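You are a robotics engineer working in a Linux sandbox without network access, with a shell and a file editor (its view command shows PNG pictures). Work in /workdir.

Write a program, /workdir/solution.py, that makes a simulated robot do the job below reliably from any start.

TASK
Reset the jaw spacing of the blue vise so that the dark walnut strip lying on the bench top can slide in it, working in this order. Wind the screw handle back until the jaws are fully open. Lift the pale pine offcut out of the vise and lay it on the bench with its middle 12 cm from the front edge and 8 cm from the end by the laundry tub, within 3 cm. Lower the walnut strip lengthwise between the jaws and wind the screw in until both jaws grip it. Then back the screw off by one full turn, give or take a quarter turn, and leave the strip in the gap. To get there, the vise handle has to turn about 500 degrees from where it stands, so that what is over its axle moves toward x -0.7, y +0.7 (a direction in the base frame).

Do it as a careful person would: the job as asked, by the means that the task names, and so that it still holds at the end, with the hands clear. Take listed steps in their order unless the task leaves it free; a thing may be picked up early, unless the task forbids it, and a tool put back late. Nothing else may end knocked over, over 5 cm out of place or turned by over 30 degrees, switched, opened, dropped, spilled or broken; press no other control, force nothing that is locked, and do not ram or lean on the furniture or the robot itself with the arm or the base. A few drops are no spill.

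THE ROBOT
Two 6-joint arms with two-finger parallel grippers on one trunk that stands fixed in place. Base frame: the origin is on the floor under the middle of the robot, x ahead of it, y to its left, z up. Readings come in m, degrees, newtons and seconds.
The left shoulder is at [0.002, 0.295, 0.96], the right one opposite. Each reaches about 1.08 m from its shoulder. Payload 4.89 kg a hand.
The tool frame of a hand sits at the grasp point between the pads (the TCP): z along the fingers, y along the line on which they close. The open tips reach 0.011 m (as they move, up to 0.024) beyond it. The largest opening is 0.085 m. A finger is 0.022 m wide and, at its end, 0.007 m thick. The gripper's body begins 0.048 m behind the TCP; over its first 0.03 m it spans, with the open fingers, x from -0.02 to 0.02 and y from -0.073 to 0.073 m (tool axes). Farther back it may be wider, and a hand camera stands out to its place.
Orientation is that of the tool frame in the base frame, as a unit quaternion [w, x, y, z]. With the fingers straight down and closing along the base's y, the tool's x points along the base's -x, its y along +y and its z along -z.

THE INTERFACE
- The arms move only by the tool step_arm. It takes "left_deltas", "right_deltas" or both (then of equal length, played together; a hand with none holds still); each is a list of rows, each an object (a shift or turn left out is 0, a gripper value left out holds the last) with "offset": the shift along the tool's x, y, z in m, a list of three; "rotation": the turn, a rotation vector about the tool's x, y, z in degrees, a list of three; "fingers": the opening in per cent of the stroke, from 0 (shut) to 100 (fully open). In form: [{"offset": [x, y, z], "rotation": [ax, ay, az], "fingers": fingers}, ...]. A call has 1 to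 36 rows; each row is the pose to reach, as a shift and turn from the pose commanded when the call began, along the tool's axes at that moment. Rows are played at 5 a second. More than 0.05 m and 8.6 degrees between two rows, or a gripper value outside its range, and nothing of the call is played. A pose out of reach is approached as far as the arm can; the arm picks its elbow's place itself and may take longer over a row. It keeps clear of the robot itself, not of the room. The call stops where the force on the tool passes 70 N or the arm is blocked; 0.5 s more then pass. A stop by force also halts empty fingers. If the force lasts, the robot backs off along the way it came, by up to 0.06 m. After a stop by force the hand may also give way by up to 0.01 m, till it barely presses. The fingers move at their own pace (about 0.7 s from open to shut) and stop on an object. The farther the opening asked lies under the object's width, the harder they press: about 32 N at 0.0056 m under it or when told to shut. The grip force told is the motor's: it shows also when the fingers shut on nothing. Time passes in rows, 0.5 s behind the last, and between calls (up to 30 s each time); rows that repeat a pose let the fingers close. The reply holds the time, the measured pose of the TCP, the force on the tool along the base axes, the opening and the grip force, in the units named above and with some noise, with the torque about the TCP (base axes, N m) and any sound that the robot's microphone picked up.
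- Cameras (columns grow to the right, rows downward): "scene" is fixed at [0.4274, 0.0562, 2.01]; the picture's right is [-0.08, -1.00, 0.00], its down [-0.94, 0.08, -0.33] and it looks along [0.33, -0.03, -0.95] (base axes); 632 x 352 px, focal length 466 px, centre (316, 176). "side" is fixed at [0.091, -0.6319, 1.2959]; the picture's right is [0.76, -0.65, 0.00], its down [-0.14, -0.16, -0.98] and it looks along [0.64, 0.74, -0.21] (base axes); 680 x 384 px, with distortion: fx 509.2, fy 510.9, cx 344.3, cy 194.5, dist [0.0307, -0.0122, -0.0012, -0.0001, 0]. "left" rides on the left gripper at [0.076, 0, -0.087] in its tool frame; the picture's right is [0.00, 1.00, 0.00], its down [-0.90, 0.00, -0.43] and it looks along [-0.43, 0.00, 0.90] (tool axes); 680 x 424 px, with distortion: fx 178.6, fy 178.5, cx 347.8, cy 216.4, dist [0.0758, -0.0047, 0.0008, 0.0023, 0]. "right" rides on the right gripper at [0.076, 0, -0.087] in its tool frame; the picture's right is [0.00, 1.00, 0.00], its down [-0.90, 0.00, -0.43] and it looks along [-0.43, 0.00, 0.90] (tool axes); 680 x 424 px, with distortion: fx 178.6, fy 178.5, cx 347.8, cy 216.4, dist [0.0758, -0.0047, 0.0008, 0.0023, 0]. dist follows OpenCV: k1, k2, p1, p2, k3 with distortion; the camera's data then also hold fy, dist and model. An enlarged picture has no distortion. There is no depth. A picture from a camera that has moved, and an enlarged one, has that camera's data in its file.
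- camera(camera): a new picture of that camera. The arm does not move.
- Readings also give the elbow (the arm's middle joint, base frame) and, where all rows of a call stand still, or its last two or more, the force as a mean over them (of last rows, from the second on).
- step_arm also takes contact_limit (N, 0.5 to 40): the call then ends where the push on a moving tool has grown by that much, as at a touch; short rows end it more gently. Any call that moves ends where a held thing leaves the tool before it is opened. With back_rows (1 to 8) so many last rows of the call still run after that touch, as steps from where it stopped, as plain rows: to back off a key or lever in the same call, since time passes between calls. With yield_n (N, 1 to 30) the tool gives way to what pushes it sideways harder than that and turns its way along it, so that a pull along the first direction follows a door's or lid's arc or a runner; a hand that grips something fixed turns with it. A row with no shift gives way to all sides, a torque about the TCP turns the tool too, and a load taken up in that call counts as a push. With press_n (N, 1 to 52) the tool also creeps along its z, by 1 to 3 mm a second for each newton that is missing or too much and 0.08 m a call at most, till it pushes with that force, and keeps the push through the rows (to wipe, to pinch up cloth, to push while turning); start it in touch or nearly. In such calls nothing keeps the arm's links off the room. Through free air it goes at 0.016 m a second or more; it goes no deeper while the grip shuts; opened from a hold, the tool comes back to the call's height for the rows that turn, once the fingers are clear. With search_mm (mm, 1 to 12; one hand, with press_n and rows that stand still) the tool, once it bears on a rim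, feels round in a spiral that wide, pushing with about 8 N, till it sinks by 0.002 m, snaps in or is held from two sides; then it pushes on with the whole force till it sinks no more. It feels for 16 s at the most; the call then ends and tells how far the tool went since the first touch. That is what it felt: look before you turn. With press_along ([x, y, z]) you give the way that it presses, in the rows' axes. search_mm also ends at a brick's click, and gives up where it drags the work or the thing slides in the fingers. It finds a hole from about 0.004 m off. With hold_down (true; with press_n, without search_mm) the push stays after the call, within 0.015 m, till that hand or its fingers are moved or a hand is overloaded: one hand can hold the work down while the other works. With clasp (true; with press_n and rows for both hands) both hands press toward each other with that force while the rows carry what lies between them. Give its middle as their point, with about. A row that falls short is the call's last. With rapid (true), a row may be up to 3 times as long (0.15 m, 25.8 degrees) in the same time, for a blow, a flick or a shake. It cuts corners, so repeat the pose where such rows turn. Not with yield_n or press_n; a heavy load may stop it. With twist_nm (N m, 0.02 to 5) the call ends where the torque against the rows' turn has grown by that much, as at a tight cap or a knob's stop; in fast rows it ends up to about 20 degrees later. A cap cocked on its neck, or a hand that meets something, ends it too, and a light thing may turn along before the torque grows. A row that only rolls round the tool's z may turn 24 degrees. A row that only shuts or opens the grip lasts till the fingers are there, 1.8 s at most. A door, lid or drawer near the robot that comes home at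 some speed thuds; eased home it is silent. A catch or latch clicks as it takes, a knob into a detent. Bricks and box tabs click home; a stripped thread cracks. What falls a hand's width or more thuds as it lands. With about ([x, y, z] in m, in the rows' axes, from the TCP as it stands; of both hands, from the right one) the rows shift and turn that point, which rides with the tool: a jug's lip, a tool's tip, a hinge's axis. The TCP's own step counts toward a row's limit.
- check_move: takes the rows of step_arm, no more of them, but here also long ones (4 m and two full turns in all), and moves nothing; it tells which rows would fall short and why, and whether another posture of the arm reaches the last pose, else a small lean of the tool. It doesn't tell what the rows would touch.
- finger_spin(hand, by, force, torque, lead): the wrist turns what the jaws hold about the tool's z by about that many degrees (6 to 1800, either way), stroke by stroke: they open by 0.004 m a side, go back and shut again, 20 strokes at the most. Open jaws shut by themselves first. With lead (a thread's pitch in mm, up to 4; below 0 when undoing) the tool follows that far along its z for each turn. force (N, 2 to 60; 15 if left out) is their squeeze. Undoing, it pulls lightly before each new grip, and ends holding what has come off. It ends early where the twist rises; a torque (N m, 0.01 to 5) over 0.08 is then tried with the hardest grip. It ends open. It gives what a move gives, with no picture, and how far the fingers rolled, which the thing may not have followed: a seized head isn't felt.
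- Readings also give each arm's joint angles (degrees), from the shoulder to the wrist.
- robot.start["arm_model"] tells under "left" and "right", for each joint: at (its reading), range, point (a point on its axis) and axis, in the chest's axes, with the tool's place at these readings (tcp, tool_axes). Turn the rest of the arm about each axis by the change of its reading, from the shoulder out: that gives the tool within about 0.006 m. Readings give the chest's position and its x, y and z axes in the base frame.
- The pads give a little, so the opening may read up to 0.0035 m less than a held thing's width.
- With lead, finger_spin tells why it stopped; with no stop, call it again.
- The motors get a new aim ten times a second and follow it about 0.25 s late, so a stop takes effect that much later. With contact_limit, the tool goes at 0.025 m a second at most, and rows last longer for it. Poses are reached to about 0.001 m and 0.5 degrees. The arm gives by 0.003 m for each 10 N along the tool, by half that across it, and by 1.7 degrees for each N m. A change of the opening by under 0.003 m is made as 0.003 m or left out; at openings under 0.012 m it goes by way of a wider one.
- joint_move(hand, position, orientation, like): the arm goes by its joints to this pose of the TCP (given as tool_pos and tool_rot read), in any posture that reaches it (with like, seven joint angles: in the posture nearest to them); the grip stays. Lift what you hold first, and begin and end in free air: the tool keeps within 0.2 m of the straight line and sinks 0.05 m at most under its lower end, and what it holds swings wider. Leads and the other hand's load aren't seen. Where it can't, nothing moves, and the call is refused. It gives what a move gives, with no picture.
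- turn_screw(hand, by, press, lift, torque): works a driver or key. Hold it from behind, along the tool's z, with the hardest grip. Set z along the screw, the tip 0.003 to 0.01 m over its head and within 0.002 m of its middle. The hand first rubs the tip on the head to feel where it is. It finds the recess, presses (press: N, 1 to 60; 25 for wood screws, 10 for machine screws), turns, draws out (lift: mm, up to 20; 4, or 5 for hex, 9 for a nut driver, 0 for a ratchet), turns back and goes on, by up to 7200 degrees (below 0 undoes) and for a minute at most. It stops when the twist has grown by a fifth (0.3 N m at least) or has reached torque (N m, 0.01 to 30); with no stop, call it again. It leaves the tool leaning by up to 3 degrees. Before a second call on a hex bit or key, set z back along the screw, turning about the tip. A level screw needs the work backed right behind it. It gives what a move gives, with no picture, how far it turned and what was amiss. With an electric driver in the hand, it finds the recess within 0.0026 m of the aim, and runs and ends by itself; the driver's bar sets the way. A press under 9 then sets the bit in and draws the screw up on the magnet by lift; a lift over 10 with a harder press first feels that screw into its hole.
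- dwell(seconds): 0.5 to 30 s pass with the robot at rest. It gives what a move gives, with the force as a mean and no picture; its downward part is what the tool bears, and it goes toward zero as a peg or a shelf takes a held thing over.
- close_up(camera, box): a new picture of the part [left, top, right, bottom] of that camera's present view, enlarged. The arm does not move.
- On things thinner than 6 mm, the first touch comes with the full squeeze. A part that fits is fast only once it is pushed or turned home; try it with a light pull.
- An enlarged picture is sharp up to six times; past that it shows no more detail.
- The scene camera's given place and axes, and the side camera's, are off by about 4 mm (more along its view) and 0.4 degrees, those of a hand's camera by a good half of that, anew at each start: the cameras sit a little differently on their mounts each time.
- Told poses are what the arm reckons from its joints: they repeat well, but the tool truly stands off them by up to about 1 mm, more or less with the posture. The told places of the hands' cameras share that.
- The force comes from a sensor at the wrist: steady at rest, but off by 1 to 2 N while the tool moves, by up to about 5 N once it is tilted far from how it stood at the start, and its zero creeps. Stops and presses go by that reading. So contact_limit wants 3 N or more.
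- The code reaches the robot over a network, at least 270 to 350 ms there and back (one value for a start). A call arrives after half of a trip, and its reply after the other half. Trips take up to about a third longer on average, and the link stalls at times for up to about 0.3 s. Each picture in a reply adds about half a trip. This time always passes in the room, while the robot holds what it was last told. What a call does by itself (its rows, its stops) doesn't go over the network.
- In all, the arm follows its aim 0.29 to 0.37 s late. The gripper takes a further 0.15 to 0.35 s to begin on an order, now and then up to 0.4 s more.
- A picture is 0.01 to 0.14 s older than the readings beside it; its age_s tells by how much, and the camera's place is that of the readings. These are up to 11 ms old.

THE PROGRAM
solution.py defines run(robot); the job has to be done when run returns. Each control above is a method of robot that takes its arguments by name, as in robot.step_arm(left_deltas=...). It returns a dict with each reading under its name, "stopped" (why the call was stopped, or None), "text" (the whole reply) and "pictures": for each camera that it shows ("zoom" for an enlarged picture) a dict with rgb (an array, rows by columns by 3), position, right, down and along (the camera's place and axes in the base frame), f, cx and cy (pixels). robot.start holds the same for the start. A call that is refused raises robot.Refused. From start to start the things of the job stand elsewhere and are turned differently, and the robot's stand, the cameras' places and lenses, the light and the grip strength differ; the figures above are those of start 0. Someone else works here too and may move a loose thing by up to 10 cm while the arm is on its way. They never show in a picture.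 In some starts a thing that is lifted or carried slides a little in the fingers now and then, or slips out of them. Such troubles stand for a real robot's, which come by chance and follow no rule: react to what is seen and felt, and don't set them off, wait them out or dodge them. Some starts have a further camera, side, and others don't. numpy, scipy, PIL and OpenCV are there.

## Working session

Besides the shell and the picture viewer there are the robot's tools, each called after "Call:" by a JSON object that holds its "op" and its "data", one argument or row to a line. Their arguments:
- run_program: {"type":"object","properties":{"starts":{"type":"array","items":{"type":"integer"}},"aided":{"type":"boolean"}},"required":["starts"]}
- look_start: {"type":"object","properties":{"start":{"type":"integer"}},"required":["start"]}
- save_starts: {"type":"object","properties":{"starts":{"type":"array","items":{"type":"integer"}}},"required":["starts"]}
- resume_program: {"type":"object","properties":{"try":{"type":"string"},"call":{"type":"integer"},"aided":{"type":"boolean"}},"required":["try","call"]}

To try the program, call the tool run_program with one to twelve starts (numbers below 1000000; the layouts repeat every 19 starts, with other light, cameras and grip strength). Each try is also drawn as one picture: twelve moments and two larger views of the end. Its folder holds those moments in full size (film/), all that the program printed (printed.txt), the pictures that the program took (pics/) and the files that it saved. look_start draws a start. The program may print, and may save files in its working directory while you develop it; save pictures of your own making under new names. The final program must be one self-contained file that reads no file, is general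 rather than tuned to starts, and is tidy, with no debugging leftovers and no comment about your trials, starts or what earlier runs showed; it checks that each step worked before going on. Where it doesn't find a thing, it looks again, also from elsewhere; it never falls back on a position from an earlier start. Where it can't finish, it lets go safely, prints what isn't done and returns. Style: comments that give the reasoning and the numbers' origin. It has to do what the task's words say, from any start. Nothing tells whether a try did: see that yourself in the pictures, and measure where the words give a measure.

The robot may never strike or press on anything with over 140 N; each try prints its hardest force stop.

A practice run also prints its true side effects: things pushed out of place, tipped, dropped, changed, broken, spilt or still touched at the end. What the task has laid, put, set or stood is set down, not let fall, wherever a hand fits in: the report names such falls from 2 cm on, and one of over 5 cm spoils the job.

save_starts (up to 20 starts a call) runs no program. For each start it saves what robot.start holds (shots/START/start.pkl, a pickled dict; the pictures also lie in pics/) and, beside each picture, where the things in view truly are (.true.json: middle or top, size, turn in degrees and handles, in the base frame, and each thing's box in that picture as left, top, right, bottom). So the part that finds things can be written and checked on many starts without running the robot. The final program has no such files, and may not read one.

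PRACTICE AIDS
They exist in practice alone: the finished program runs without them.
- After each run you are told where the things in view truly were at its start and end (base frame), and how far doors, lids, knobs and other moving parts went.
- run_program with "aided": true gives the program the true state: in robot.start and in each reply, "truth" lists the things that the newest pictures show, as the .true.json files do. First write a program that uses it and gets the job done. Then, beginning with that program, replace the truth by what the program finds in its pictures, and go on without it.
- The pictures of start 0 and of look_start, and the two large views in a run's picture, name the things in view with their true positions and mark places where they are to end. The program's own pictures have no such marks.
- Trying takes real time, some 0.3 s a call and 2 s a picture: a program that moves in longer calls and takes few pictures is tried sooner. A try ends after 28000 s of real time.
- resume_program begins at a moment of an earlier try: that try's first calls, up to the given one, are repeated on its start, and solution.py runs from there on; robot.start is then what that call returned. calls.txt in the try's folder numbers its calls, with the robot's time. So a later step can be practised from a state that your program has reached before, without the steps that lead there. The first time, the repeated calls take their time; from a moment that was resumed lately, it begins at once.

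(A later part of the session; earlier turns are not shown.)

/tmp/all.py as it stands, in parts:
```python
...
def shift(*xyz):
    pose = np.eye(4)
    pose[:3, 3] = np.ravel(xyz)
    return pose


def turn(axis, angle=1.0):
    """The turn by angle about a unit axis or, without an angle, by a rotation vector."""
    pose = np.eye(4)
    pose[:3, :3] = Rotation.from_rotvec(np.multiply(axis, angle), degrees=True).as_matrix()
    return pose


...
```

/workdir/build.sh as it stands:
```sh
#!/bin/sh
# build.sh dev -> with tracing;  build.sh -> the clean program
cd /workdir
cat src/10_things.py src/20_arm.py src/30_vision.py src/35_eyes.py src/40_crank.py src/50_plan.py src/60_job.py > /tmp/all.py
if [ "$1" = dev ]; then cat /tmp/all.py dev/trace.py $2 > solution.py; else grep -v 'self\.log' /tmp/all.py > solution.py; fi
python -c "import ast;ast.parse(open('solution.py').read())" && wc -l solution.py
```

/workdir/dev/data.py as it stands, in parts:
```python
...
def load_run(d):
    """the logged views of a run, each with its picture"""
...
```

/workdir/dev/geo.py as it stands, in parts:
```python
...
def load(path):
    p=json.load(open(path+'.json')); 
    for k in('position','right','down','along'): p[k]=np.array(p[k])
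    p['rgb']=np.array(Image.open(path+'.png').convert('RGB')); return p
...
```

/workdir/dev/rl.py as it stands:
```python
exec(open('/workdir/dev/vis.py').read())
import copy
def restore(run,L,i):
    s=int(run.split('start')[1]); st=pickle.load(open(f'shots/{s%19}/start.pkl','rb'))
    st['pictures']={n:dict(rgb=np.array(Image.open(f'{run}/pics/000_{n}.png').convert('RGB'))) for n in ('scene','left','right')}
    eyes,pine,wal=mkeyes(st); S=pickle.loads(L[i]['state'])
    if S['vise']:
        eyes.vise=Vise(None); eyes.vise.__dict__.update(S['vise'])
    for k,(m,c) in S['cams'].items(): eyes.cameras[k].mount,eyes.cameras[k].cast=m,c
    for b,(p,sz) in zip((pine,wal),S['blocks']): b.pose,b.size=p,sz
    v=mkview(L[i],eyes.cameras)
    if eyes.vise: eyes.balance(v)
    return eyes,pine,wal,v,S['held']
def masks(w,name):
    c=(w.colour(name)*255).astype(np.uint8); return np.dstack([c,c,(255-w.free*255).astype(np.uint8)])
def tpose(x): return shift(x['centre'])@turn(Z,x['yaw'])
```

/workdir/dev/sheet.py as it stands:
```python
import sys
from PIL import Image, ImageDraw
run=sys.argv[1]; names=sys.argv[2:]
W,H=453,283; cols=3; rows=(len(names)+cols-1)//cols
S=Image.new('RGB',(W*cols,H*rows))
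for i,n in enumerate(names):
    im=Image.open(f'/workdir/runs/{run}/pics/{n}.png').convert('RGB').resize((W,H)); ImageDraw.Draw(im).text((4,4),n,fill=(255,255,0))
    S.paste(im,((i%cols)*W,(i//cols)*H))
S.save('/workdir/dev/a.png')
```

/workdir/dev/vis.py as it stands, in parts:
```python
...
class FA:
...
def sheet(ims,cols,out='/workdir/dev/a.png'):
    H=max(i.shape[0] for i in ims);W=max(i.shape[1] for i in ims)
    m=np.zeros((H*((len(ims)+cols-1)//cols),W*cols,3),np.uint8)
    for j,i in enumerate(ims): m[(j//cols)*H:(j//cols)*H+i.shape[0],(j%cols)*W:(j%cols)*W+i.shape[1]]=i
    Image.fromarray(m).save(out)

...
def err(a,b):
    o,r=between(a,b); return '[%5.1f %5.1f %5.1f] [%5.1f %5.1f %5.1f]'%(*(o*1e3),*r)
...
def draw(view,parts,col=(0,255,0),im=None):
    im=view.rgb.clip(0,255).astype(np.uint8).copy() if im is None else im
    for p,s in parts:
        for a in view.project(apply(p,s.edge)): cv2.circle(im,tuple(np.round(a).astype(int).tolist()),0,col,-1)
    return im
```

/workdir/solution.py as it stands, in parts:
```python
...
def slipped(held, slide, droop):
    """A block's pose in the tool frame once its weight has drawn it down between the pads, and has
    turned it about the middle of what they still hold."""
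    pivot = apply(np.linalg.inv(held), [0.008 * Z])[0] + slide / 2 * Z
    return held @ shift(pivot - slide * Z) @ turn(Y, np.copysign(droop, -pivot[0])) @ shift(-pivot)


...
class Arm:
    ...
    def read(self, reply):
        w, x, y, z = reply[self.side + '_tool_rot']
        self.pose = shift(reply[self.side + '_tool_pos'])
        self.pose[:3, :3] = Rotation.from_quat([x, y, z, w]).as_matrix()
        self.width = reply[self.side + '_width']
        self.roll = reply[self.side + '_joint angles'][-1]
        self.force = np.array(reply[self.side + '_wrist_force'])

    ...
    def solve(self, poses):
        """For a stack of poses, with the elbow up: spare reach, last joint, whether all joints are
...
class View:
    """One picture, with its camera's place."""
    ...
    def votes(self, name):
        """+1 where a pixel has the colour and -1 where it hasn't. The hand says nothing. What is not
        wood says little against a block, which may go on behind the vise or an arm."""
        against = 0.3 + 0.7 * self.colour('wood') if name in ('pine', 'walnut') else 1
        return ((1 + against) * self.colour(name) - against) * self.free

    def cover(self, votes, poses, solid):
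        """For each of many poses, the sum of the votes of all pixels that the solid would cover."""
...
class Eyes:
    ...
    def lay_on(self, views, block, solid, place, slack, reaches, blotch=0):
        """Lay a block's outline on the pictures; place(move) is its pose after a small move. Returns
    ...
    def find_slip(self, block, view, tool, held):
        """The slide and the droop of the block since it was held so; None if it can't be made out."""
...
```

View /workdir/dev/a.png

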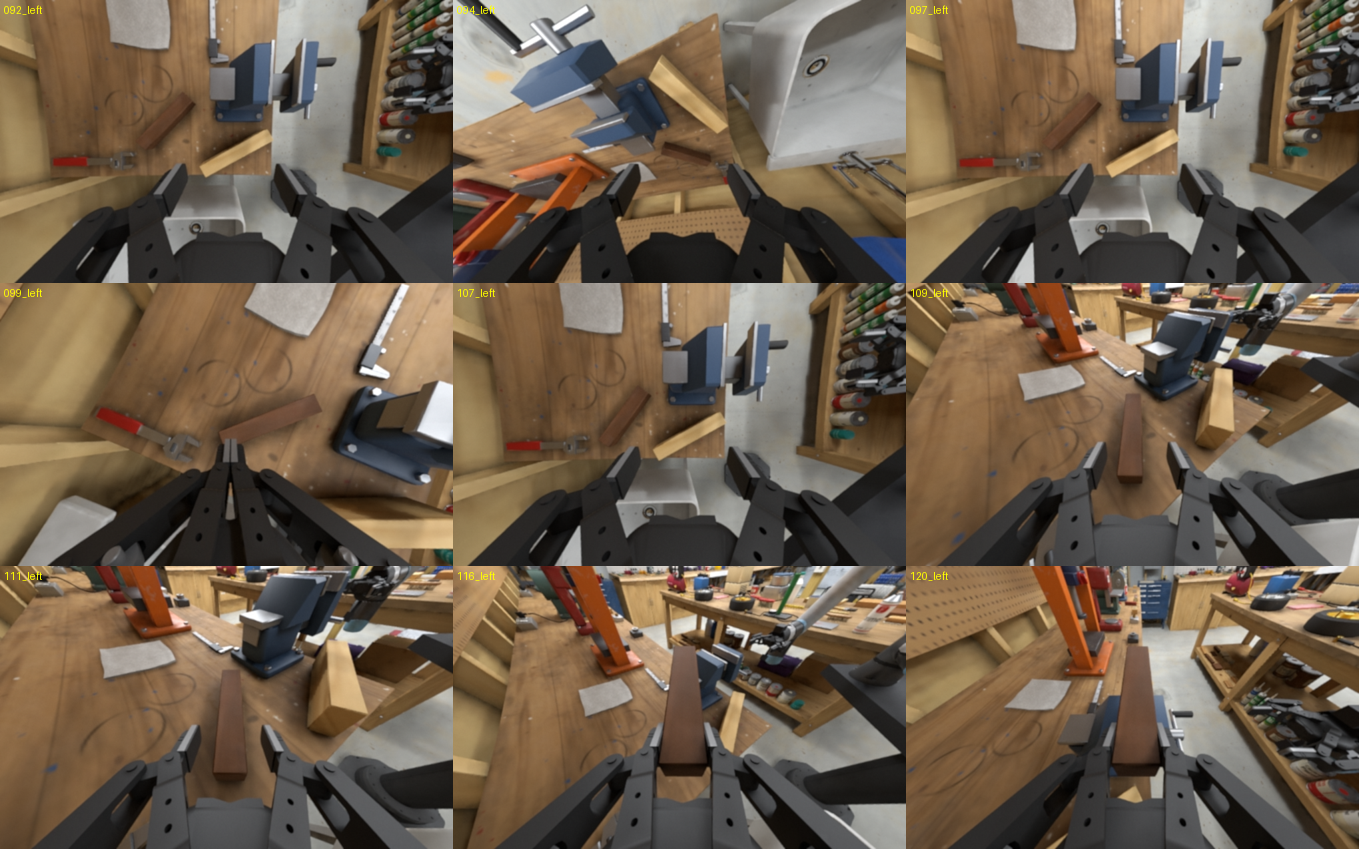

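Call:
{"op": "run_program", "data": {
  "starts": [418,51237,120944,333871,604118,877702]
}}

```text
start 418: the program ran to its end; ended at 418 s after 170 calls; force stops 0; side effects: none; picture: runs/043_start418/film.png
truly, at the start (base frame, m): vise handle middle [0.813, -0.161, 0.96], turned to 499.8 degrees (shut 0.0, open 2820.0); pine offcut middle [0.887, -0.103, 1.03], turned 135.0 degrees; machine bench front top [1.86, -0.969, 0.9], turned 135.0 degrees; walnut offcut middle [1.059, 0.195, 0.919], turned -121.0 degrees
truly, at the end (base frame, m): vise handle middle [0.817, -0.171, 0.985], turned to 265.2 degrees (shut 0.0, open 2820.0); pine offcut middle [0.829, 0.078, 0.93], turned 75.0 degrees; machine bench front top [1.86, -0.969, 0.9], turned 135.0 degrees; walnut offcut middle [0.875, -0.1, 1.019], turned 135.0 degrees; vise jaws top [0.884, -0.106, 1.0], turned -45.0 degrees
truly, parts that move: vise handle turns from 0 (shut) to 2820 (open) degrees: 499.8 at the start, -0 to 624.3 on the way, 265.2 at the end; vise jaw slides from 0 (shut) to 47 (open) mm: 8.3 at the start, -0 to 10.4 on the way, 4.4 at the end; second caliper slider slides from 0 (shut) to 130 (open) mm: -0 at the start, -0 to -0 on the way, -0 at the end; air filter fan turns from 0 (shut) to 360 (open) degrees: -0 at the start, -0 to -0 on the way, -0 at the end; third adjustable wrench jaw slides from 0 (shut) to 27 (open) mm: 0 at the start, 0 to 0 on the way, 0 at the end; air filter speed dial turns from 0 (shut) to 120 (open) degrees: -0 at the start, -0 to -0 on the way, -0 at the end

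start 51237: the program ran to its end; ended at 403 s after 156 calls; force stops 0; side effects: none; picture: runs/043_start51237/film.png
truly, at the start (base frame, m): vise handle middle [0.813, -0.161, 0.96], turned to 499.8 degrees (shut 0.0, open 2820.0); pine offcut middle [0.892, -0.108, 1.03], turned 135.0 degrees; machine bench front top [1.86, -0.969, 0.9], turned 135.0 degrees; walnut offcut middle [1.048, 0.137, 0.919], turned -65.0 degrees
truly, at the end (base frame, m): vise handle middle [0.818, -0.171, 0.985], turned to 266.3 degrees (shut 0.0, open 2820.0); pine offcut middle [0.828, 0.077, 0.93], turned 75.0 degrees; machine bench front top [1.86, -0.969, 0.9], turned 135.0 degrees; walnut offcut middle [0.881, -0.105, 1.019], turned -45.0 degrees; vise jaws top [0.884, -0.106, 1.0], turned -45.0 degrees
truly, parts that move: vise handle turns from 0 (shut) to 2820 (open) degrees: 499.8 at the start, -0 to 624.9 on the way, 266.3 at the end; vise jaw slides from 0 (shut) to 47 (open) mm: 8.3 at the start, -0 to 10.4 on the way, 4.4 at the end; second caliper slider slides from 0 (shut) to 130 (open) mm: -0 at the start, -0 to -0 on the way, -0 at the end; third adjustable wrench jaw slides from 0 (shut) to 27 (open) mm: 0 at the start, 0 to 0 on the way, 0 at the end; air filter fan turns from 0 (shut) to 360 (open) degrees: -0 at the start, -0 to -0 on the way, -0 at the end; air filter speed dial turns from 0 (shut) to 120 (open) degrees: -0 at the start, -0 to -0 on the way, -0 at the end

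start 120944: the program ran to its end; ended at 400 s after 159 calls; force stops 0; side effects: none; picture: runs/043_start120944/film.png
truly, at the start (base frame, m): vise handle middle [0.813, -0.161, 0.96], turned to 499.8 degrees (shut 0.0, open 2820.0); pine offcut middle [0.887, -0.103, 1.03], turned 135.0 degrees; walnut offcut middle [1.063, 0.155, 0.919], turned -67.0 degrees
truly, at the end (base frame, m): vise handle middle [0.817, -0.171, 0.985], turned to 264.8 degrees (shut 0.0, open 2820.0); pine offcut middle [0.827, 0.075, 0.93], turned 75.0 degrees; machine bench front top [1.86, -0.969, 0.9], turned 135.0 degrees; walnut offcut middle [0.869, -0.094, 1.019], turned -45.0 degrees; vise jaws top [0.884, -0.106, 1.0], turned -45.0 degrees
truly, parts that move: vise handle turns from 0 (shut) to 2820 (open) degrees: 499.8 at the start, -0 to 623.8 on the way, 264.8 at the end; vise jaw slides from 0 (shut) to 47 (open) mm: 8.3 at the start, -0 to 10.4 on the way, 4.4 at the end; second caliper slider slides from 0 (shut) to 130 (open) mm: -0 at the start, -0 to -0 on the way, -0 at the end; air filter fan turns from 0 (shut) to 360 (open) degrees: -0 at the start, -0 to -0 on the way, -0 at the end; third adjustable wrench jaw slides from 0 (shut) to 27 (open) mm: 0 at the start, 0 to 0 on the way, 0 at the end; air filter speed dial turns from 0 (shut) to 120 (open) degrees: -0 at the start, -0 to -0 on the way, -0 at the end

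start 333871: the program ran to its end; ended at 452 s after 174 calls; force stops 0; side effects: none; picture: runs/043_start333871/film.png
truly, at the start (base frame, m): vise handle middle [0.813, -0.161, 0.96], turned to 499.8 degrees (shut 0.0, open 2820.0); pine offcut middle [0.887, -0.103, 1.03], turned 135.0 degrees; walnut offcut middle [1.054, 0.197, 0.919], turned -26.0 degrees
truly, at the end (base frame, m): vise handle middle [0.817, -0.171, 0.985], turned to 264.9 degrees (shut 0.0, open 2820.0); pine offcut middle [0.829, 0.078, 0.93], turned 75.0 degrees; walnut offcut middle [0.883, -0.107, 1.019], turned -45.0 degrees; vise jaws top [0.884, -0.106, 1.0], turned -45.0 degrees
truly, parts that move: vise handle turns from 0 (shut) to 2820 (open) degrees: 499.8 at the start, -0 to 624.5 on the way, 264.9 at the end; vise jaw slides from 0 (shut) to 47 (open) mm: 8.3 at the start, 0 to 10.4 on the way, 4.4 at the end; second caliper slider slides from 0 (shut) to 130 (open) mm: -0 at the start, -0 to -0 on the way, -0 at the end; air filter fan turns from 0 (shut) to 360 (open) degrees: -0 at the start, -0 to -0 on the way, -0 at the end; third adjustable wrench jaw slides from 0 (shut) to 27 (open) mm: 0 at the start, 0 to 0 on the way, 0 at the end; air filter speed dial turns from 0 (shut) to 120 (open) degrees: -0 at the start, -0 to -0 on the way, -0 at the end

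start 604118: the program ran to its end; ended at 408 s after 160 calls; force stops 0; side effects: none; picture: runs/043_start604118/film.png
truly, at the start (base frame, m): vise handle middle [0.813, -0.161, 0.96], turned to 499.8 degrees (shut 0.0, open 2820.0); pine offcut middle [0.892, -0.108, 1.03], turned 135.0 degrees; walnut offcut middle [1.048, 0.137, 0.919], turned -65.0 degrees
truly, at the end (base frame, m): vise handle middle [0.817, -0.171, 0.985], turned to 265.1 degrees (shut 0.0, open 2820.0); pine offcut middle [0.829, 0.076, 0.93], turned 75.0 degrees; walnut offcut middle [0.879, -0.104, 1.019], turned -45.0 degrees; vise jaws top [0.884, -0.106, 1.0], turned -45.0 degrees
truly, parts that move: vise handle turns from 0 (shut) to 2820 (open) degrees: 499.8 at the start, -0 to 624.8 on the way, 265.1 at the end; vise jaw slides from 0 (shut) to 47 (open) mm: 8.3 at the start, -0 to 10.4 on the way, 4.4 at the end; second caliper slider slides from 0 (shut) to 130 (open) mm: -0 at the start, -0 to -0 on the way, -0 at the end; third adjustable wrench jaw slides from 0 (shut) to 27 (open) mm: 0 at the start, 0 to 0 on the way, 0 at the end; air filter fan turns from 0 (shut) to 360 (open) degrees: -0 at the start, -0 to -0 on the way, -0 at the end; air filter speed dial turns from 0 (shut) to 120 (open) degrees: -0 at the start, -0 to -0 on the way, -0 at the end

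start 877702: the program ran to its end; ended at 384 s after 156 calls; force stops 0; side effects: none; picture: runs/043_start877702/film.png
truly, at the start (base frame, m): vise handle middle [0.813, -0.161, 0.96], turned to 499.8 degrees (shut 0.0, open 2820.0); pine offcut middle [0.887, -0.103, 1.03], turned 135.0 degrees; machine bench front top [1.86, -0.969, 0.9], turned 135.0 degrees; walnut offcut middle [1.009, 0.122, 0.919], turned 135.0 degrees
truly, at the end (base frame, m): vise handle middle [0.817, -0.171, 0.985], turned to 264.1 degrees (shut 0.0, open 2820.0); pine offcut middle [0.828, 0.076, 0.93], turned 75.0 degrees; machine bench front top [1.86, -0.969, 0.9], turned 135.0 degrees; walnut offcut middle [0.884, -0.108, 1.019], turned 135.0 degrees; vise jaws top [0.884, -0.106, 1.0], turned -45.0 degrees
truly, parts that move: vise handle turns from 0 (shut) to 2820 (open) degrees: 499.8 at the start, -0 to 623.3 on the way, 264.1 at the end; vise jaw slides from 0 (shut) to 47 (open) mm: 8.3 at the start, -0 to 10.4 on the way, 4.4 at the end; third adjustable wrench jaw slides from 0 (shut) to 27 (open) mm: 0 at the start, 0 to 0 on the way, 0 at the end; second caliper slider slides from 0 (shut) to 130 (open) mm: -0 at the start, -0 to -0 on the way, -0 at the end; air filter fan turns from 0 (shut) to 360 (open) degrees: -0 at the start, -0 to -0 on the way, -0 at the end
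```

```bash
cd /workdir; cat runs/043_*/printed.txt; for s in 418 120944 333871; do ls runs/043_start$s/pics/*.png | xargs -n1 basename | tr '\n' ' '; echo; done; python dev/sheet.py 043_start120944 $(ls runs/043_start120944/pics/*.png | xargs -n1 basename | sed 's/.png//' | sed -n 18,26p); cp dev/a.png dev/b.png;  python dev/sheet.py 043_start333871 $(ls runs/043_start333871/pics/*.png | xargs -n1 basename | sed 's/.png//' | sed -n 13,27p)
```

```text
000_left.png 000_right.png 000_scene.png 000_side.png 001_scene.png 004_left.png 007_left.png 009_left.png 015_right.png 019_right.png 022_right.png 026_left.png 068_left.png 070_left.png 073_left.png 078_left.png 083_left.png 092_left.png 094_left.png 097_left.png 104_left.png 107_left.png 109_left.png 114_left.png 118_left.png 122_left.png 131_left.png 196_right.png 200_right.png 202_right.png 208_scene.png 
000_left.png 000_right.png 000_scene.png 000_side.png 001_scene.png 004_left.png 007_left.png 009_left.png 015_right.png 019_right.png 022_right.png 026_left.png 067_left.png 069_left.png 072_left.png 077_left.png 082_left.png 091_left.png 093_left.png 095_left.png 098_left.png 103_left.png 106_left.png 110_left.png 118_left.png 184_right.png 187_right.png 190_right.png 195_scene.png 
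000_left.png 000_right.png 000_scene.png 000_side.png 001_scene.png 004_left.png 007_left.png 009_left.png 015_right.png 019_right.png 022_right.png 026_left.png 066_left.png 068_left.png 071_left.png 076_left.png 081_left.png 090_left.png 092_left.png 095_left.png 097_left.png 102_left.png 104_left.png 107_left.png 110_left.png 113_scene.png 117_left.png 119_left.png 124_left.png 127_left.png 134_left.png 137_left.png 201_right.png 204_right.png 206_right.png 211_scene.png 
```

View /workdir/dev/b.png

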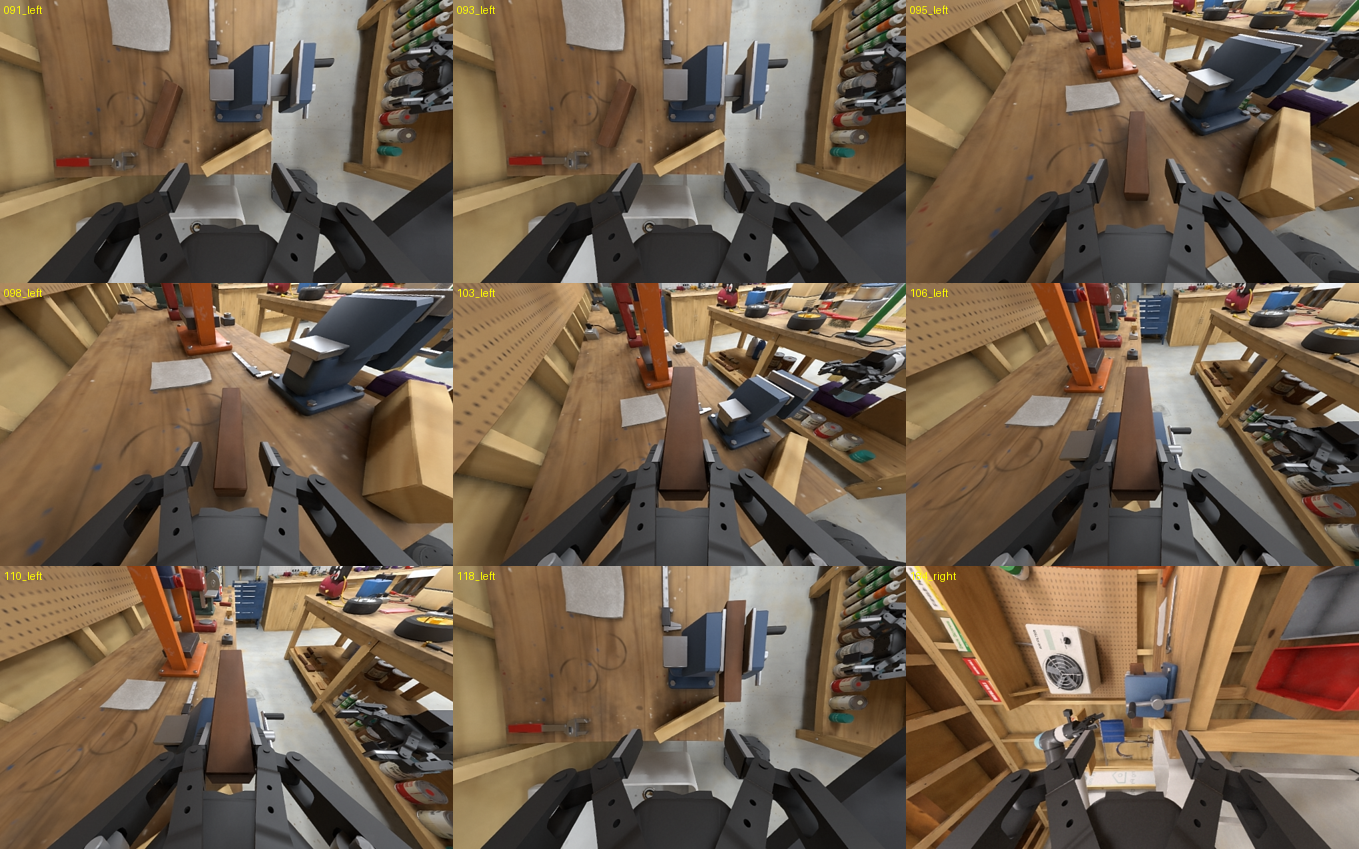

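View /workdir/dev/a.png

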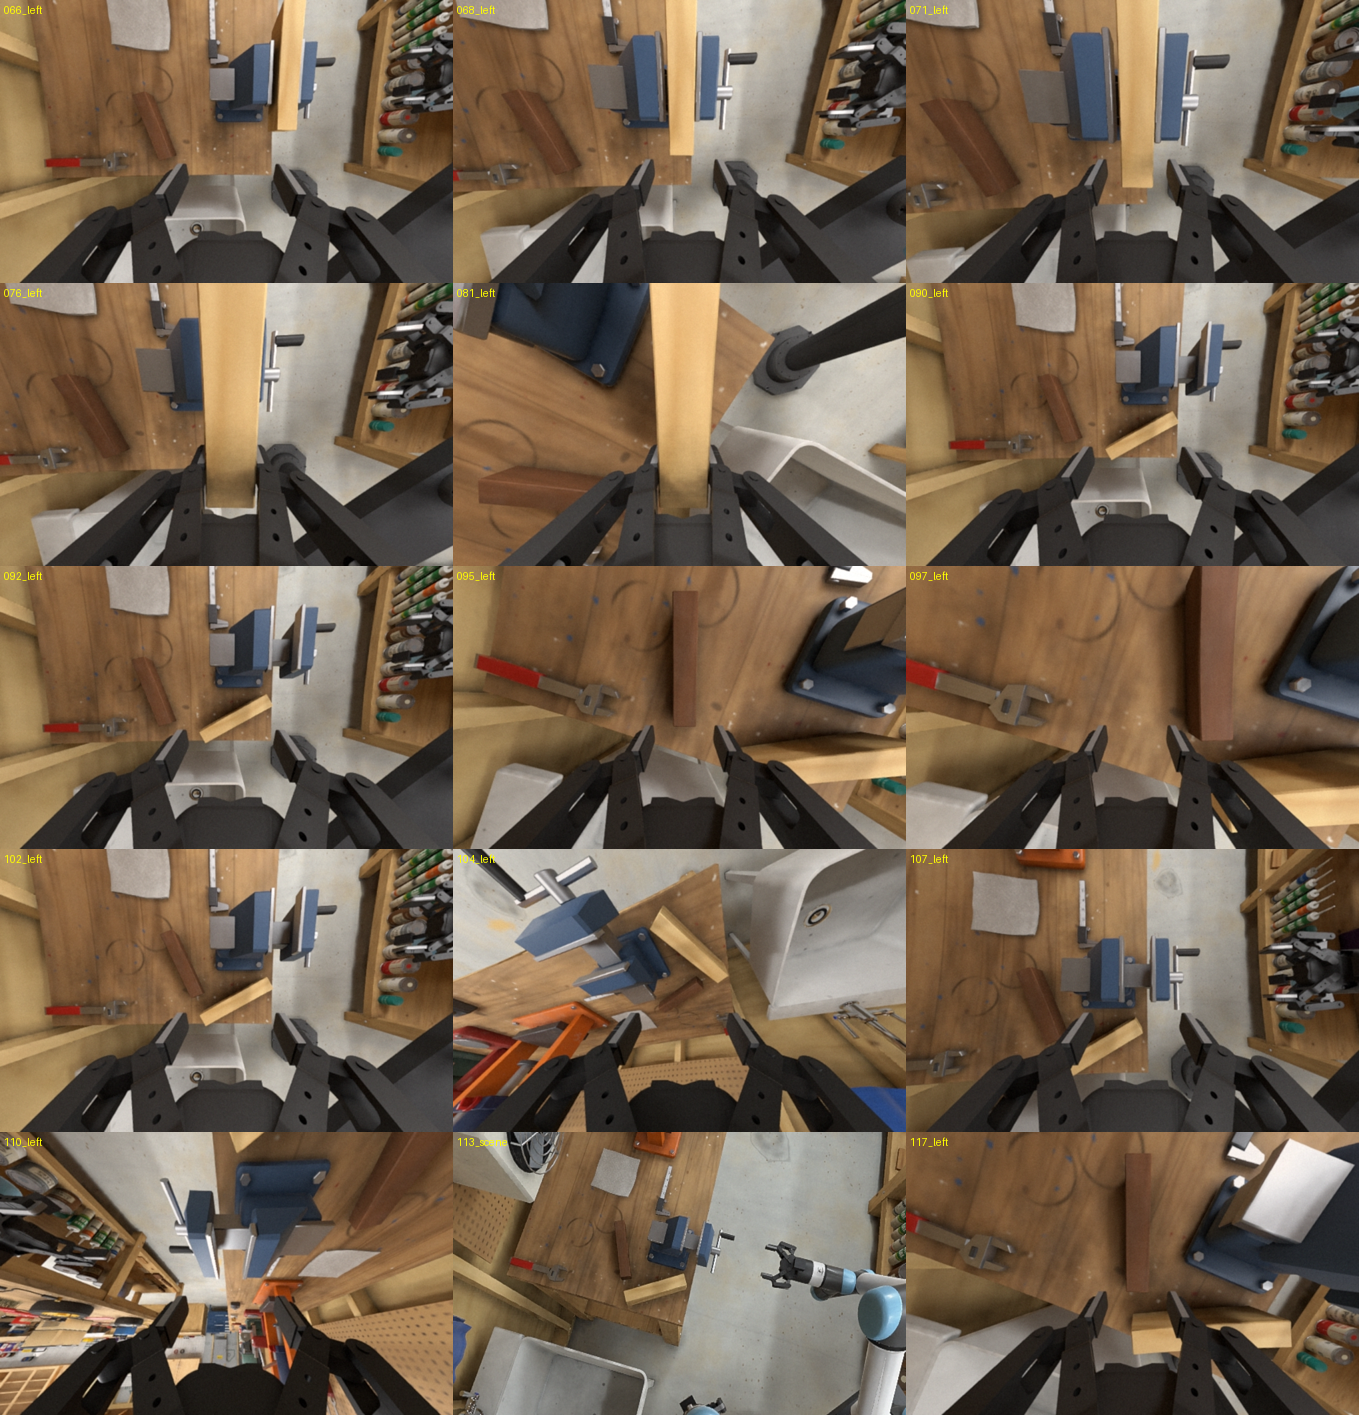

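```bash
cd /workdir && cp solution.py dev/solution_040_clean.py && ./build.sh dev && cat dev/trace.py
```

```text
1803 solution.py


# ================= development tracing
import pickle, json, time, traceback
np.set_printoptions(precision=4, suppress=True, linewidth=200)
LOG = []; STATE = dict(tag='start', T={}, job=None)
def _err(a, b):
    o, r = between(a, b); return '[%5.1f %5.1f %5.1f] [%5.1f %5.1f %5.1f]' % (*(o * 1e3), *r)
def _where(block, pose):
    job = STATE['job']; v = job.eyes.vise
    l = v.local(pose); s = '(%.3f %.3f %.3f h%.1f p%.1f)' % (*l[:3, 3], heading(l), -np.degrees(np.arcsin(l[2, 0])))
    x = STATE['T'].get(block.colour + ' offcut')
    if x:
        t = shift(x['centre']) @ turn(Z, x['yaw'])
        if t[:3, 0] @ pose[:3, 0] < 0: t = t @ turn(Z, 180)
        s += ' ERR ' + _err(t, pose) + ' tilt %s' % x['tilt']
    return s
def _wrap(cls, name, after=None, before=None):
    f = getattr(cls, name)
    def g(self, *a, **k):
        if before: before(self, a, k)
        t = time.process_time(); r = f(self, *a, **k)
        if after: after(self, a, k, r, time.process_time() - t)
        return r
    setattr(cls, name, g)
def _look(self, name):
    r = self.robot.camera(camera=name); p = r['pictures'][name]; arms = [self.arms['left'], self.arms['right']]
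    STATE['T'] = {x['name']: x for x in r.get('truth', [])}
    LOG.append(dict(camera=name, tag=STATE['tag'], pic={k: v for k, v in p.items() if k != 'rgb'}, sum=int(p['rgb'].astype(np.int64).sum()),
                    truth=r.get('truth', []), poses=[a.pose for a in arms], widths=[a.width for a in arms], state=pickle.dumps(_state())))
    view = View(p, self.cameras[name], self.arms.get(name))
    if self.vise: self.balance(view)
    return view
def _state():
    job = STATE['job']; v = job.eyes.vise
    return dict(vise=v and dict(v.__dict__), cams={k: (c.mount, c.cast) for k, c in job.eyes.cameras.items()}, blocks=[(b.pose, b.size) for b in job.blocks], held=job.gripped)
Eyes.look = _look
def _flush(e):
    s = json.dumps(e.log); e.log.clear(); return s
_wrap(Job, '__init__', lambda s, a, k, r, t: STATE.update(job=s))
for n in ('survey', 'open_vise', 'lay_pine', 'seat_walnut', 'clamp', 'back_off', 'review', 'stand_down'):
    _wrap(Job, n, before=lambda s, a, k, n=n: (STATE.update(tag=n), print('==', n)))
_wrap(Eyes, 'find_vise', lambda s, a, k, r, t: print(' find_vise', r, _flush(s), '%.1fs' % t))
def _uv(v):
    l = turn(Z, 45) @ v.frame; return 'uvz %.4f %.4f %.4f h %.2f gap %.1f ang %.1f' % (*l[:3, 3], heading(l), v.gap * 1e3, v.angle)
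_wrap(Eyes, 'measure_vise', lambda s, a, k, r, t: len(a[0]) > 1 and print(' measure', len(a[0]), '%.2f' % r, _uv(s.vise), [(c.mount[:3] * 1e3).round(1).tolist() for c in s.cameras.values()], '%.1fs' % t))
_wrap(Eyes, 'find_knob', lambda s, a, k, r, t: print(' knob', r, '%.1f' % s.vise.angle))
_wrap(Eyes, 'find_bench', lambda s, a, k, r, t: print(' bench', r, '%.3f %.3f' % (s.vise.front, s.vise.end), [round(c.cast, 3) for c in s.cameras.values()]))
_wrap(Eyes, 'find_clutter', lambda s, a, k, r, t: print(' clutter', len(s.vise.clutter)))
_wrap(Eyes, 'find', lambda s, a, k, r, t: print('   [%d] find' % (len(LOG) - 1), a[0].colour, r and _where(a[0], a[0].pose), _flush(s), '%.1fs' % t))
_wrap(Eyes, 'find_slip', lambda s, a, k, r, t: print('   [%d] slip' % (len(LOG) - 1), a[0].colour, r, _where(a[0], a[2] @ slipped(a[3], *((0, 0) if r is None else r))), _flush(s), '%.1fs' % t))
_wrap(Eyes, 'confirm', lambda s, a, k, r, t: print('   [%d] confirm' % (len(LOG) - 1), r, _where(a[0], a[0].pose), _flush(s)))
_wrap(Job, 'pick', lambda s, a, k, r, t: print(' pick', a[0].colour, r, 'width %.4f' % s.left.width, 'grip', _err(a[0].pose, a[1])))
_wrap(Job, 'carry', lambda s, a, k, r, t: print(' carry', r is not None and _where(Block('', '', (0, 0, 0)), r), '%.1fs' % t))
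_wrap(Job, 'lower', lambda s, a, k, r, t: print(' lower', r, _err(a[0], s.load.pose)))
_wrap(Job, 'put', lambda s, a, k, r, t: print(' put', r))
_wrap(Job, 'draw_in', lambda s, a, k, r, t: print(' draw_in'))
_wrap(Job, 'let_go', lambda s, a, k, r, t: print(' let_go'))
_wrap(Crank, 'take', lambda s, a, k, r, t: print(' take', r, 'width %.4f' % s.arm.width, 'force', s.arm.force))
_wrap(Crank, 'wind', lambda s, a, k, r, t: print(' wind', r, _uv(s.vise)))
_wrap(Crank, 'blocked', lambda s, a, k, r, t: print('   blocked?', r, '%.1f' % s.vise.angle))
_wrap(Arm, 'play', lambda s, a, k, r, t: r and print('   stop', s.side, r))
_wrap(Arm, 'travel', lambda s, a, k, r, t: r or print('   NO WAY', s.side))
_run = run
def run(robot):
    try: _run(robot)
    except Exception: traceback.print_exc(); print(traceback.format_exc())
    finally: pickle.dump(LOG, open('views.pkl', 'wb')); import resource; print('peak MB', resource.getrusage(0).ru_maxrss / 1e3, 'cpu', time.process_time())
```

Call:
{"op": "run_program", "data": {
  "starts": [120944],
  "aided": true
}}

```text
start 120944: the program ran to its end; ended at 400 s after 160 calls; force stops 0; side effects: none; picture: runs/044_start120944/film.png
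truly, at the start (base frame, m): vise handle middle [0.813, -0.161, 0.96], turned to 499.8 degrees (shut 0.0, open 2820.0); pine offcut middle [0.887, -0.103, 1.03], turned 135.0 degrees; walnut offcut middle [1.063, 0.155, 0.919], turned -67.0 degrees
truly, at the end (base frame, m): vise handle middle [0.817, -0.171, 0.985], turned to 264.6 degrees (shut 0.0, open 2820.0); pine offcut middle [0.826, 0.075, 0.93], turned 75.0 degrees; walnut offcut middle [0.874, -0.099, 1.019], turned -45.0 degrees; vise jaws top [0.884, -0.106, 1.0], turned -45.0 degrees
truly, parts that move: vise handle turns from 0 (shut) to 2820 (open) degrees: 499.8 at the start, -0 to 623.4 on the way, 264.6 at the end; vise jaw slides from 0 (shut) to 47 (open) mm: 8.3 at the start, -0 to 10.4 on the way, 4.4 at the end; second caliper slider slides from 0 (shut) to 130 (open) mm: -0 at the start, -0 to -0 on the way, -0 at the end; air filter fan turns from 0 (shut) to 360 (open) degrees: -0 at the start, -0 to -0 on the way, -0 at the end; third adjustable wrench jaw slides from 0 (shut) to 27 (open) mm: 0 at the start, 0 to 0 on the way, 0 at the end; air filter speed dial turns from 0 (shut) to 120 (open) degrees: -0 at the start, -0 to -0 on the way, -0 at the end
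.5  -0.1]
 put True
   [14] find pine (-0.168 0.064 -0.040 h-60.1 p-0.0) ERR [  1.0   0.0  -1.1] [ -0.0  -0.0   0.1] tilt 0 [[0, -0.04, 0.95]] 0.6s
   [14] find walnut (-0.057 0.289 -0.051 h-21.5 p-0.0) ERR [ -0.0   0.6  -1.1] [  0.0  -0.0   0.6] tilt 0 [[0, -0.051, 0.94]] 0.5s
== seat_walnut
   [15] find pine (-0.168 0.063 -0.040 h-60.1 p-0.0) ERR [  1.2  -0.0  -1.1] [ -0.0  -0.0   0.0] tilt 0 [[0, -0.04, 0.95]] 0.6s
   [15] find walnut (-0.057 0.289 -0.051 h-21.5 p-0.0) ERR [ -0.0   0.5  -1.1] [  0.0  -0.0   0.7] tilt 0 [[0, -0.051, 0.95]] 0.5s
   [16] find walnut (-0.058 0.287 -0.051 h-21.6 p0.0) ERR [  0.1  -1.0  -1.1] [ -0.0   0.0   0.6] tilt 0 [[0, -0.051, 0.95]] 0.4s
   [17] find walnut (-0.057 0.288 -0.051 h-21.8 p0.0) ERR [  0.3  -0.7  -1.1] [ -0.0   0.0   0.3] tilt 0 [[0, -0.051, 0.94]] 0.5s
 pick walnut True width 0.0379 grip [-80.0   0.4  10.0] [-155.7  -0.4 -89.9]
   [18] slip walnut [0. 0.] (-0.077 0.275 0.144 h-21.8 p0.1) ERR [ -0.5  -0.0  -1.2] [ -0.2   0.1   0.3] tilt 0 [["slip", 0.88, 0.88, 17]] 0.8s
   [19] slip walnut [0. 0.] (-0.013 -0.025 0.145 h-0.5 p-0.2) ERR [  0.2  -0.6  -1.1] [ -0.1  -0.2  -0.3] tilt 0 [["slip", 0.97, 0.97, 21]] 0.8s
 carry (-0.012 -0.024 0.049 h0.0 p-0.0) 1.7s
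   stop left stopped in row 20 (left hand): the force on the tool changed by as much as was asked; the commanded pose now lies on the row's line, as far along as the tool got
 lower True [ -0.5   0.0   0.4] [ -0.1  -0.2   0.1]
 put True
   [20] find pine (-0.169 0.064 -0.040 h-60.2 p-0.0) ERR [  1.0  -0.0  -1.1] [ -0.0  -0.0  -0.0] tilt 0 [[0, -0.04, 0.96]] 0.6s
   [20] find walnut (-0.012 -0.025 0.049 h-0.4 p0.0) ERR [  0.9  -0.7  -1.1] [ -0.0   0.0  -0.3] tilt 0 [[0, 0.049, 0.82]] 0.5s
== clamp
 take True width 0.0168 force [ 2.7  0.2 -1.6]
   stop right stopped in row 4 (right hand): the force on the tool changed by as much as was asked; the commanded pose now lies on the row's line, as far along as the tool got
   blocked? True -263.8
 wind blocked uvz 0.7002 0.5732 0.9689 h 0.16 gap 38.6 ang -263.8
== back_off
 take True width 0.0168 force [ 2.1  0.6 -0.7]
 wind there uvz 0.7002 0.5732 0.9689 h 0.16 gap 44.6 ang 95.1
 knob True 95.1
== review
== stand_down
   [24] find pine (-0.168 0.065 -0.040 h-60.3 p0.0) ERR [ -0.1   1.0  -1.1] [  0.0   0.0  -0.1] tilt 0 [[0, -0.04, 0.97]] 0.6s
   [24] find walnut (-0.012 -0.025 0.049 h-1.0 p0.0) ERR [  0.4  -0.0  -1.1] [  0.0   0.0  -0.8] tilt 0 [[0, 0.049, 0.96]] 0.5s
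== stand_down
peak MB 187.4 cpu 20.537201645
```

```bash
cd /workdir && cp dev/solution_040_clean.py solution.py && cat > dev/u21.py <<'E'
exec(open('/workdir/dev/rl.py').read())
run='runs/044_start120944'
L=load_run(run) if 'load_run' in globals() else None
print(type(L),len(L))
old='/workdir/runs/043_start120944/pics/'
def pic(n):
    d=json.load(open(old+n+'.json')); d['rgb']=np.array(Image.open(old+n+'.png').convert('RGB')); return d
eyes,pine,wal,v,held=restore(run,L,19)
mount=np.linalg.solve(L[19]['poses'][0],v.told)
ims=[]
for n in ('103_left','106_left','110_left'):
    p=pic(n); w=View(p,eyes.cameras['left']); tool=w.told@np.linalg.inv(mount)
    w=View(p,eyes.cameras['left'],FA(tool,0.0379))
    eyes.log.clear()
    r=eyes.find_slip(wal,w,tool,held); print(n,r,eyes.log,err(eyes.vise.frame,tool@held))
    solid=wal.solid(0.002)
    slips=np.array(list(itertools.product(np.arange(0,0.02,0.006),(0,5,10,16))))
    poses=np.array([tool@slipped(held,*s) for s in slips]); cov=w.cover(w.votes('walnut'),poses,solid)
    for s,q,c in zip(slips,poses,cov):
        print('   ',s,round(c), round(eyes.lay_on([w],wal,solid,lambda m:q@m,(0.002,0.001,0.002,0,0.5,0.3),(0.004,0.002))[1],2))
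    im=draw(w,[(tool@held,wal.solid())])
    ims.append(cv2.resize(im[90:370,230:460],None,fx=2,fy=2,interpolation=cv2.INTER_CUBIC))
sheet(ims,3)
E
python dev/u21.py
```

```text
<class 'list'> 25
103_left [0.006 5.   ] [('slip', np.float64(0.43), np.float64(0.82), 37)] [-63.9 274.9 150.7] [ -0.9  -4.8 -21.8]
    [0. 0.] 6959 0.43
    [0. 5.] 7340 0.74
    [ 0. 10.] 7270 0.66
    [ 0. 16.] 6900 0.49
    [0.006 0.   ] 7153 0.59
    [0.006 5.   ] 7342 0.82
    [ 0.006 10.   ] 7067 0.52
    [ 0.006 16.   ] 6687 0.16
    [0.012 0.   ] 7206 0.59
    [0.012 5.   ] 7126 0.69
    [ 0.012 10.   ] 6851 0.26
    [ 0.012 16.   ] 6468 0.07
    [0.018 0.   ] 7105 0.64
    [0.018 5.   ] 6898 0.29
    [ 0.018 10.   ] 6639 0.22
    [ 0.018 16.   ] 6280 0.12
106_left [0.006 5.   ] [('slip', np.float64(0.4), np.float64(0.93), 36)] [-11.9 -24.4 151.7] [  0.1  -4.9  -0.3]
    [0. 0.] 6874 0.4
    [0. 5.] 7310 0.82
    [ 0. 10.] 7312 0.76
    [ 0. 16.] 6909 0.48
    [0.006 0.   ] 7073 0.65
    [0.006 5.   ] 7434 0.93
    [ 0.006 10.   ] 7103 0.61
    [ 0.006 16.   ] 6680 0.18
    [0.012 0.   ] 7220 0.69
    [0.012 5.   ] 7211 0.84
    [ 0.012 10.   ] 6856 0.31
    [ 0.012 16.   ] 6441 0.07
    [0.018 0.   ] 7188 0.66
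    [0.018 5.   ] 6946 0.42
    [ 0.018 10.   ] 6627 0.25
    [ 0.018 16.   ] 6237 0.12
110_left [0.006 5.   ] [('slip', np.float64(0.48), np.float64(0.91), 37)] [-10.8 -24.8 157.8] [ -0.4  -5.2   0.2]
    [0. 0.] 6881 0.48
    [0. 5.] 7311 0.82
    [ 0. 10.] 7317 0.75
    [ 0. 16.] 6917 0.49
    [0.006 0.   ] 7094 0.68
    [0.006 5.   ] 7437 0.91
    [ 0.006 10.   ] 7109 0.58
    [ 0.006 16.   ] 6705 0.24
    [0.012 0.   ] 7217 0.64
    [0.012 5.   ] 7214 0.86
    [ 0.012 10.   ] 6872 0.46
    [ 0.012 16.   ] 6489 0.04
    [0.018 0.   ] 7189 0.69
    [0.018 5.   ] 6949 0.39
    [ 0.018 10.   ] 6655 0.25
    [ 0.018 16.   ] 6307 0.13
```

View /workdir/dev/a.png

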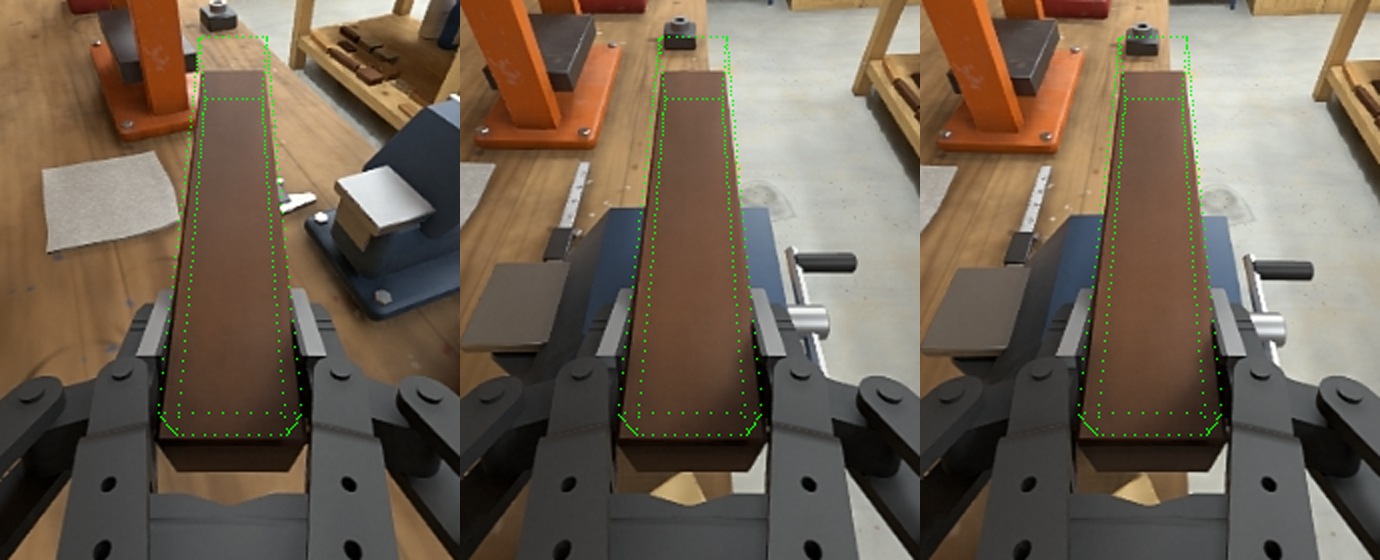

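```bash
cd /workdir && cat > dev/u22.py <<'E'
exec(open('/workdir/dev/rl.py').read())
run='runs/044_start120944'
L=load_run(run)
old='/workdir/runs/043_start120944/pics/'
def pic(n):
    d=json.load(open(old+n+'.json')); d['rgb']=np.array(Image.open(old+n+'.png').convert('RGB')); return d
eyes,pine,wal,v,held=restore(run,L,19)
mount=np.linalg.solve(L[19]['poses'][0],v.told)
true0=shift(1.063,0.155,0.919)@turn(Z,-67)
for n in ('095_left','098_left'):
    w=View(pic(n),eyes.cameras['left']); tool=w.told@np.linalg.inv(mount); print(n,'tool in block',err(true0,tool), 'lean',np.degrees(np.arccos(-tool[2,2])))
ims=[]
for n in ('103_left','106_left','110_left'):
    p=pic(n); w=View(p,eyes.cameras['left']); tool=w.told@np.linalg.inv(mount)
    w=View(p,eyes.cameras['left'],FA(tool,0.0379))
    solid=wal.solid(0.002); best=[]
    for dx in (-0.01,-0.005,0,0.005,0.01):
      for dz in (-0.006,0,0.006):
        q=tool@slipped(held,0,5)@shift(dx,0,dz)
        pose,qual=eyes.lay_on([w],wal,solid,lambda m:q@m,(0.006,0.001,0.006,0,3,0.3),(0.006,0.004,0.002))
        best.append((qual,pose))
    qual,pose=max(best,key=lambda b:b[0])
    print(n,round(qual,2),'tool in block',err(pose,tool),'block in vise',err(eyes.vise.frame,pose),'lean',np.degrees(np.arccos(-tool[2,2])))
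    im=draw(w,[(pose,wal.solid())])
    ims.append(cv2.resize(im[90:370,230:460],None,fx=2,fy=2,interpolation=cv2.INTER_CUBIC))
sheet(ims,3)
E
python dev/u22.py; grep -n '' runs/043_start120944/calls.txt | sed -n 68,92p | cut -d: -f2 | tr '\n' ';'
```

```text
095_left tool in block [-107.2  -1.0  90.5] [151.8   0.9  96.5] lean 64.89683003133648
098_left tool in block [-83.5  -0.7  55.8] [-151.4  -0.7 -97.1] lean 65.30833532336376
103_left 0.89 tool in block [-72.0   0.2  11.0] [152.2  -0.1  96.0] block in vise [-72.1 278.0 143.2] [ -0.0  -0.3 -21.7] lean 64.76707084488847
106_left 0.96 tool in block [-72.0   0.3  10.3] [151.9  -0.1  96.5] block in vise [-20.7 -24.5 144.4] [  0.1  -0.0  -0.2] lean 64.82883828303419
110_left 0.97 tool in block [-72.1   0.2  10.8] [152.0  -0.1  96.3] block in vise [-19.5 -25.0 150.0] [ -0.4  -0.5   0.3] lean 65.18018484217534
68 175.3 s step_arm;69 175.6 s camera;70 181.1 s step_arm;71 181.4 s camera;72 183.6 s step_arm;73 183.9 s camera;74 187.6 s step_arm;75 190.3 s step_arm;76 194.3 s step_arm;77 194.6 s camera;78 197.4 s step_arm;79 202.4 s step_arm;80 202.7 s camera;81 205.4 s step_arm;82 207.2 s step_arm;83 207.5 s camera;84 210.2 s step_arm;85 215.3 s step_arm;86 216.5 s step_arm;87 219.1 s step_arm;88 221.5 s step_arm;89 224.7 s step_arm;90 225.0 s camera;91 231.0 s step_arm;92 234.4 s step_arm;
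```

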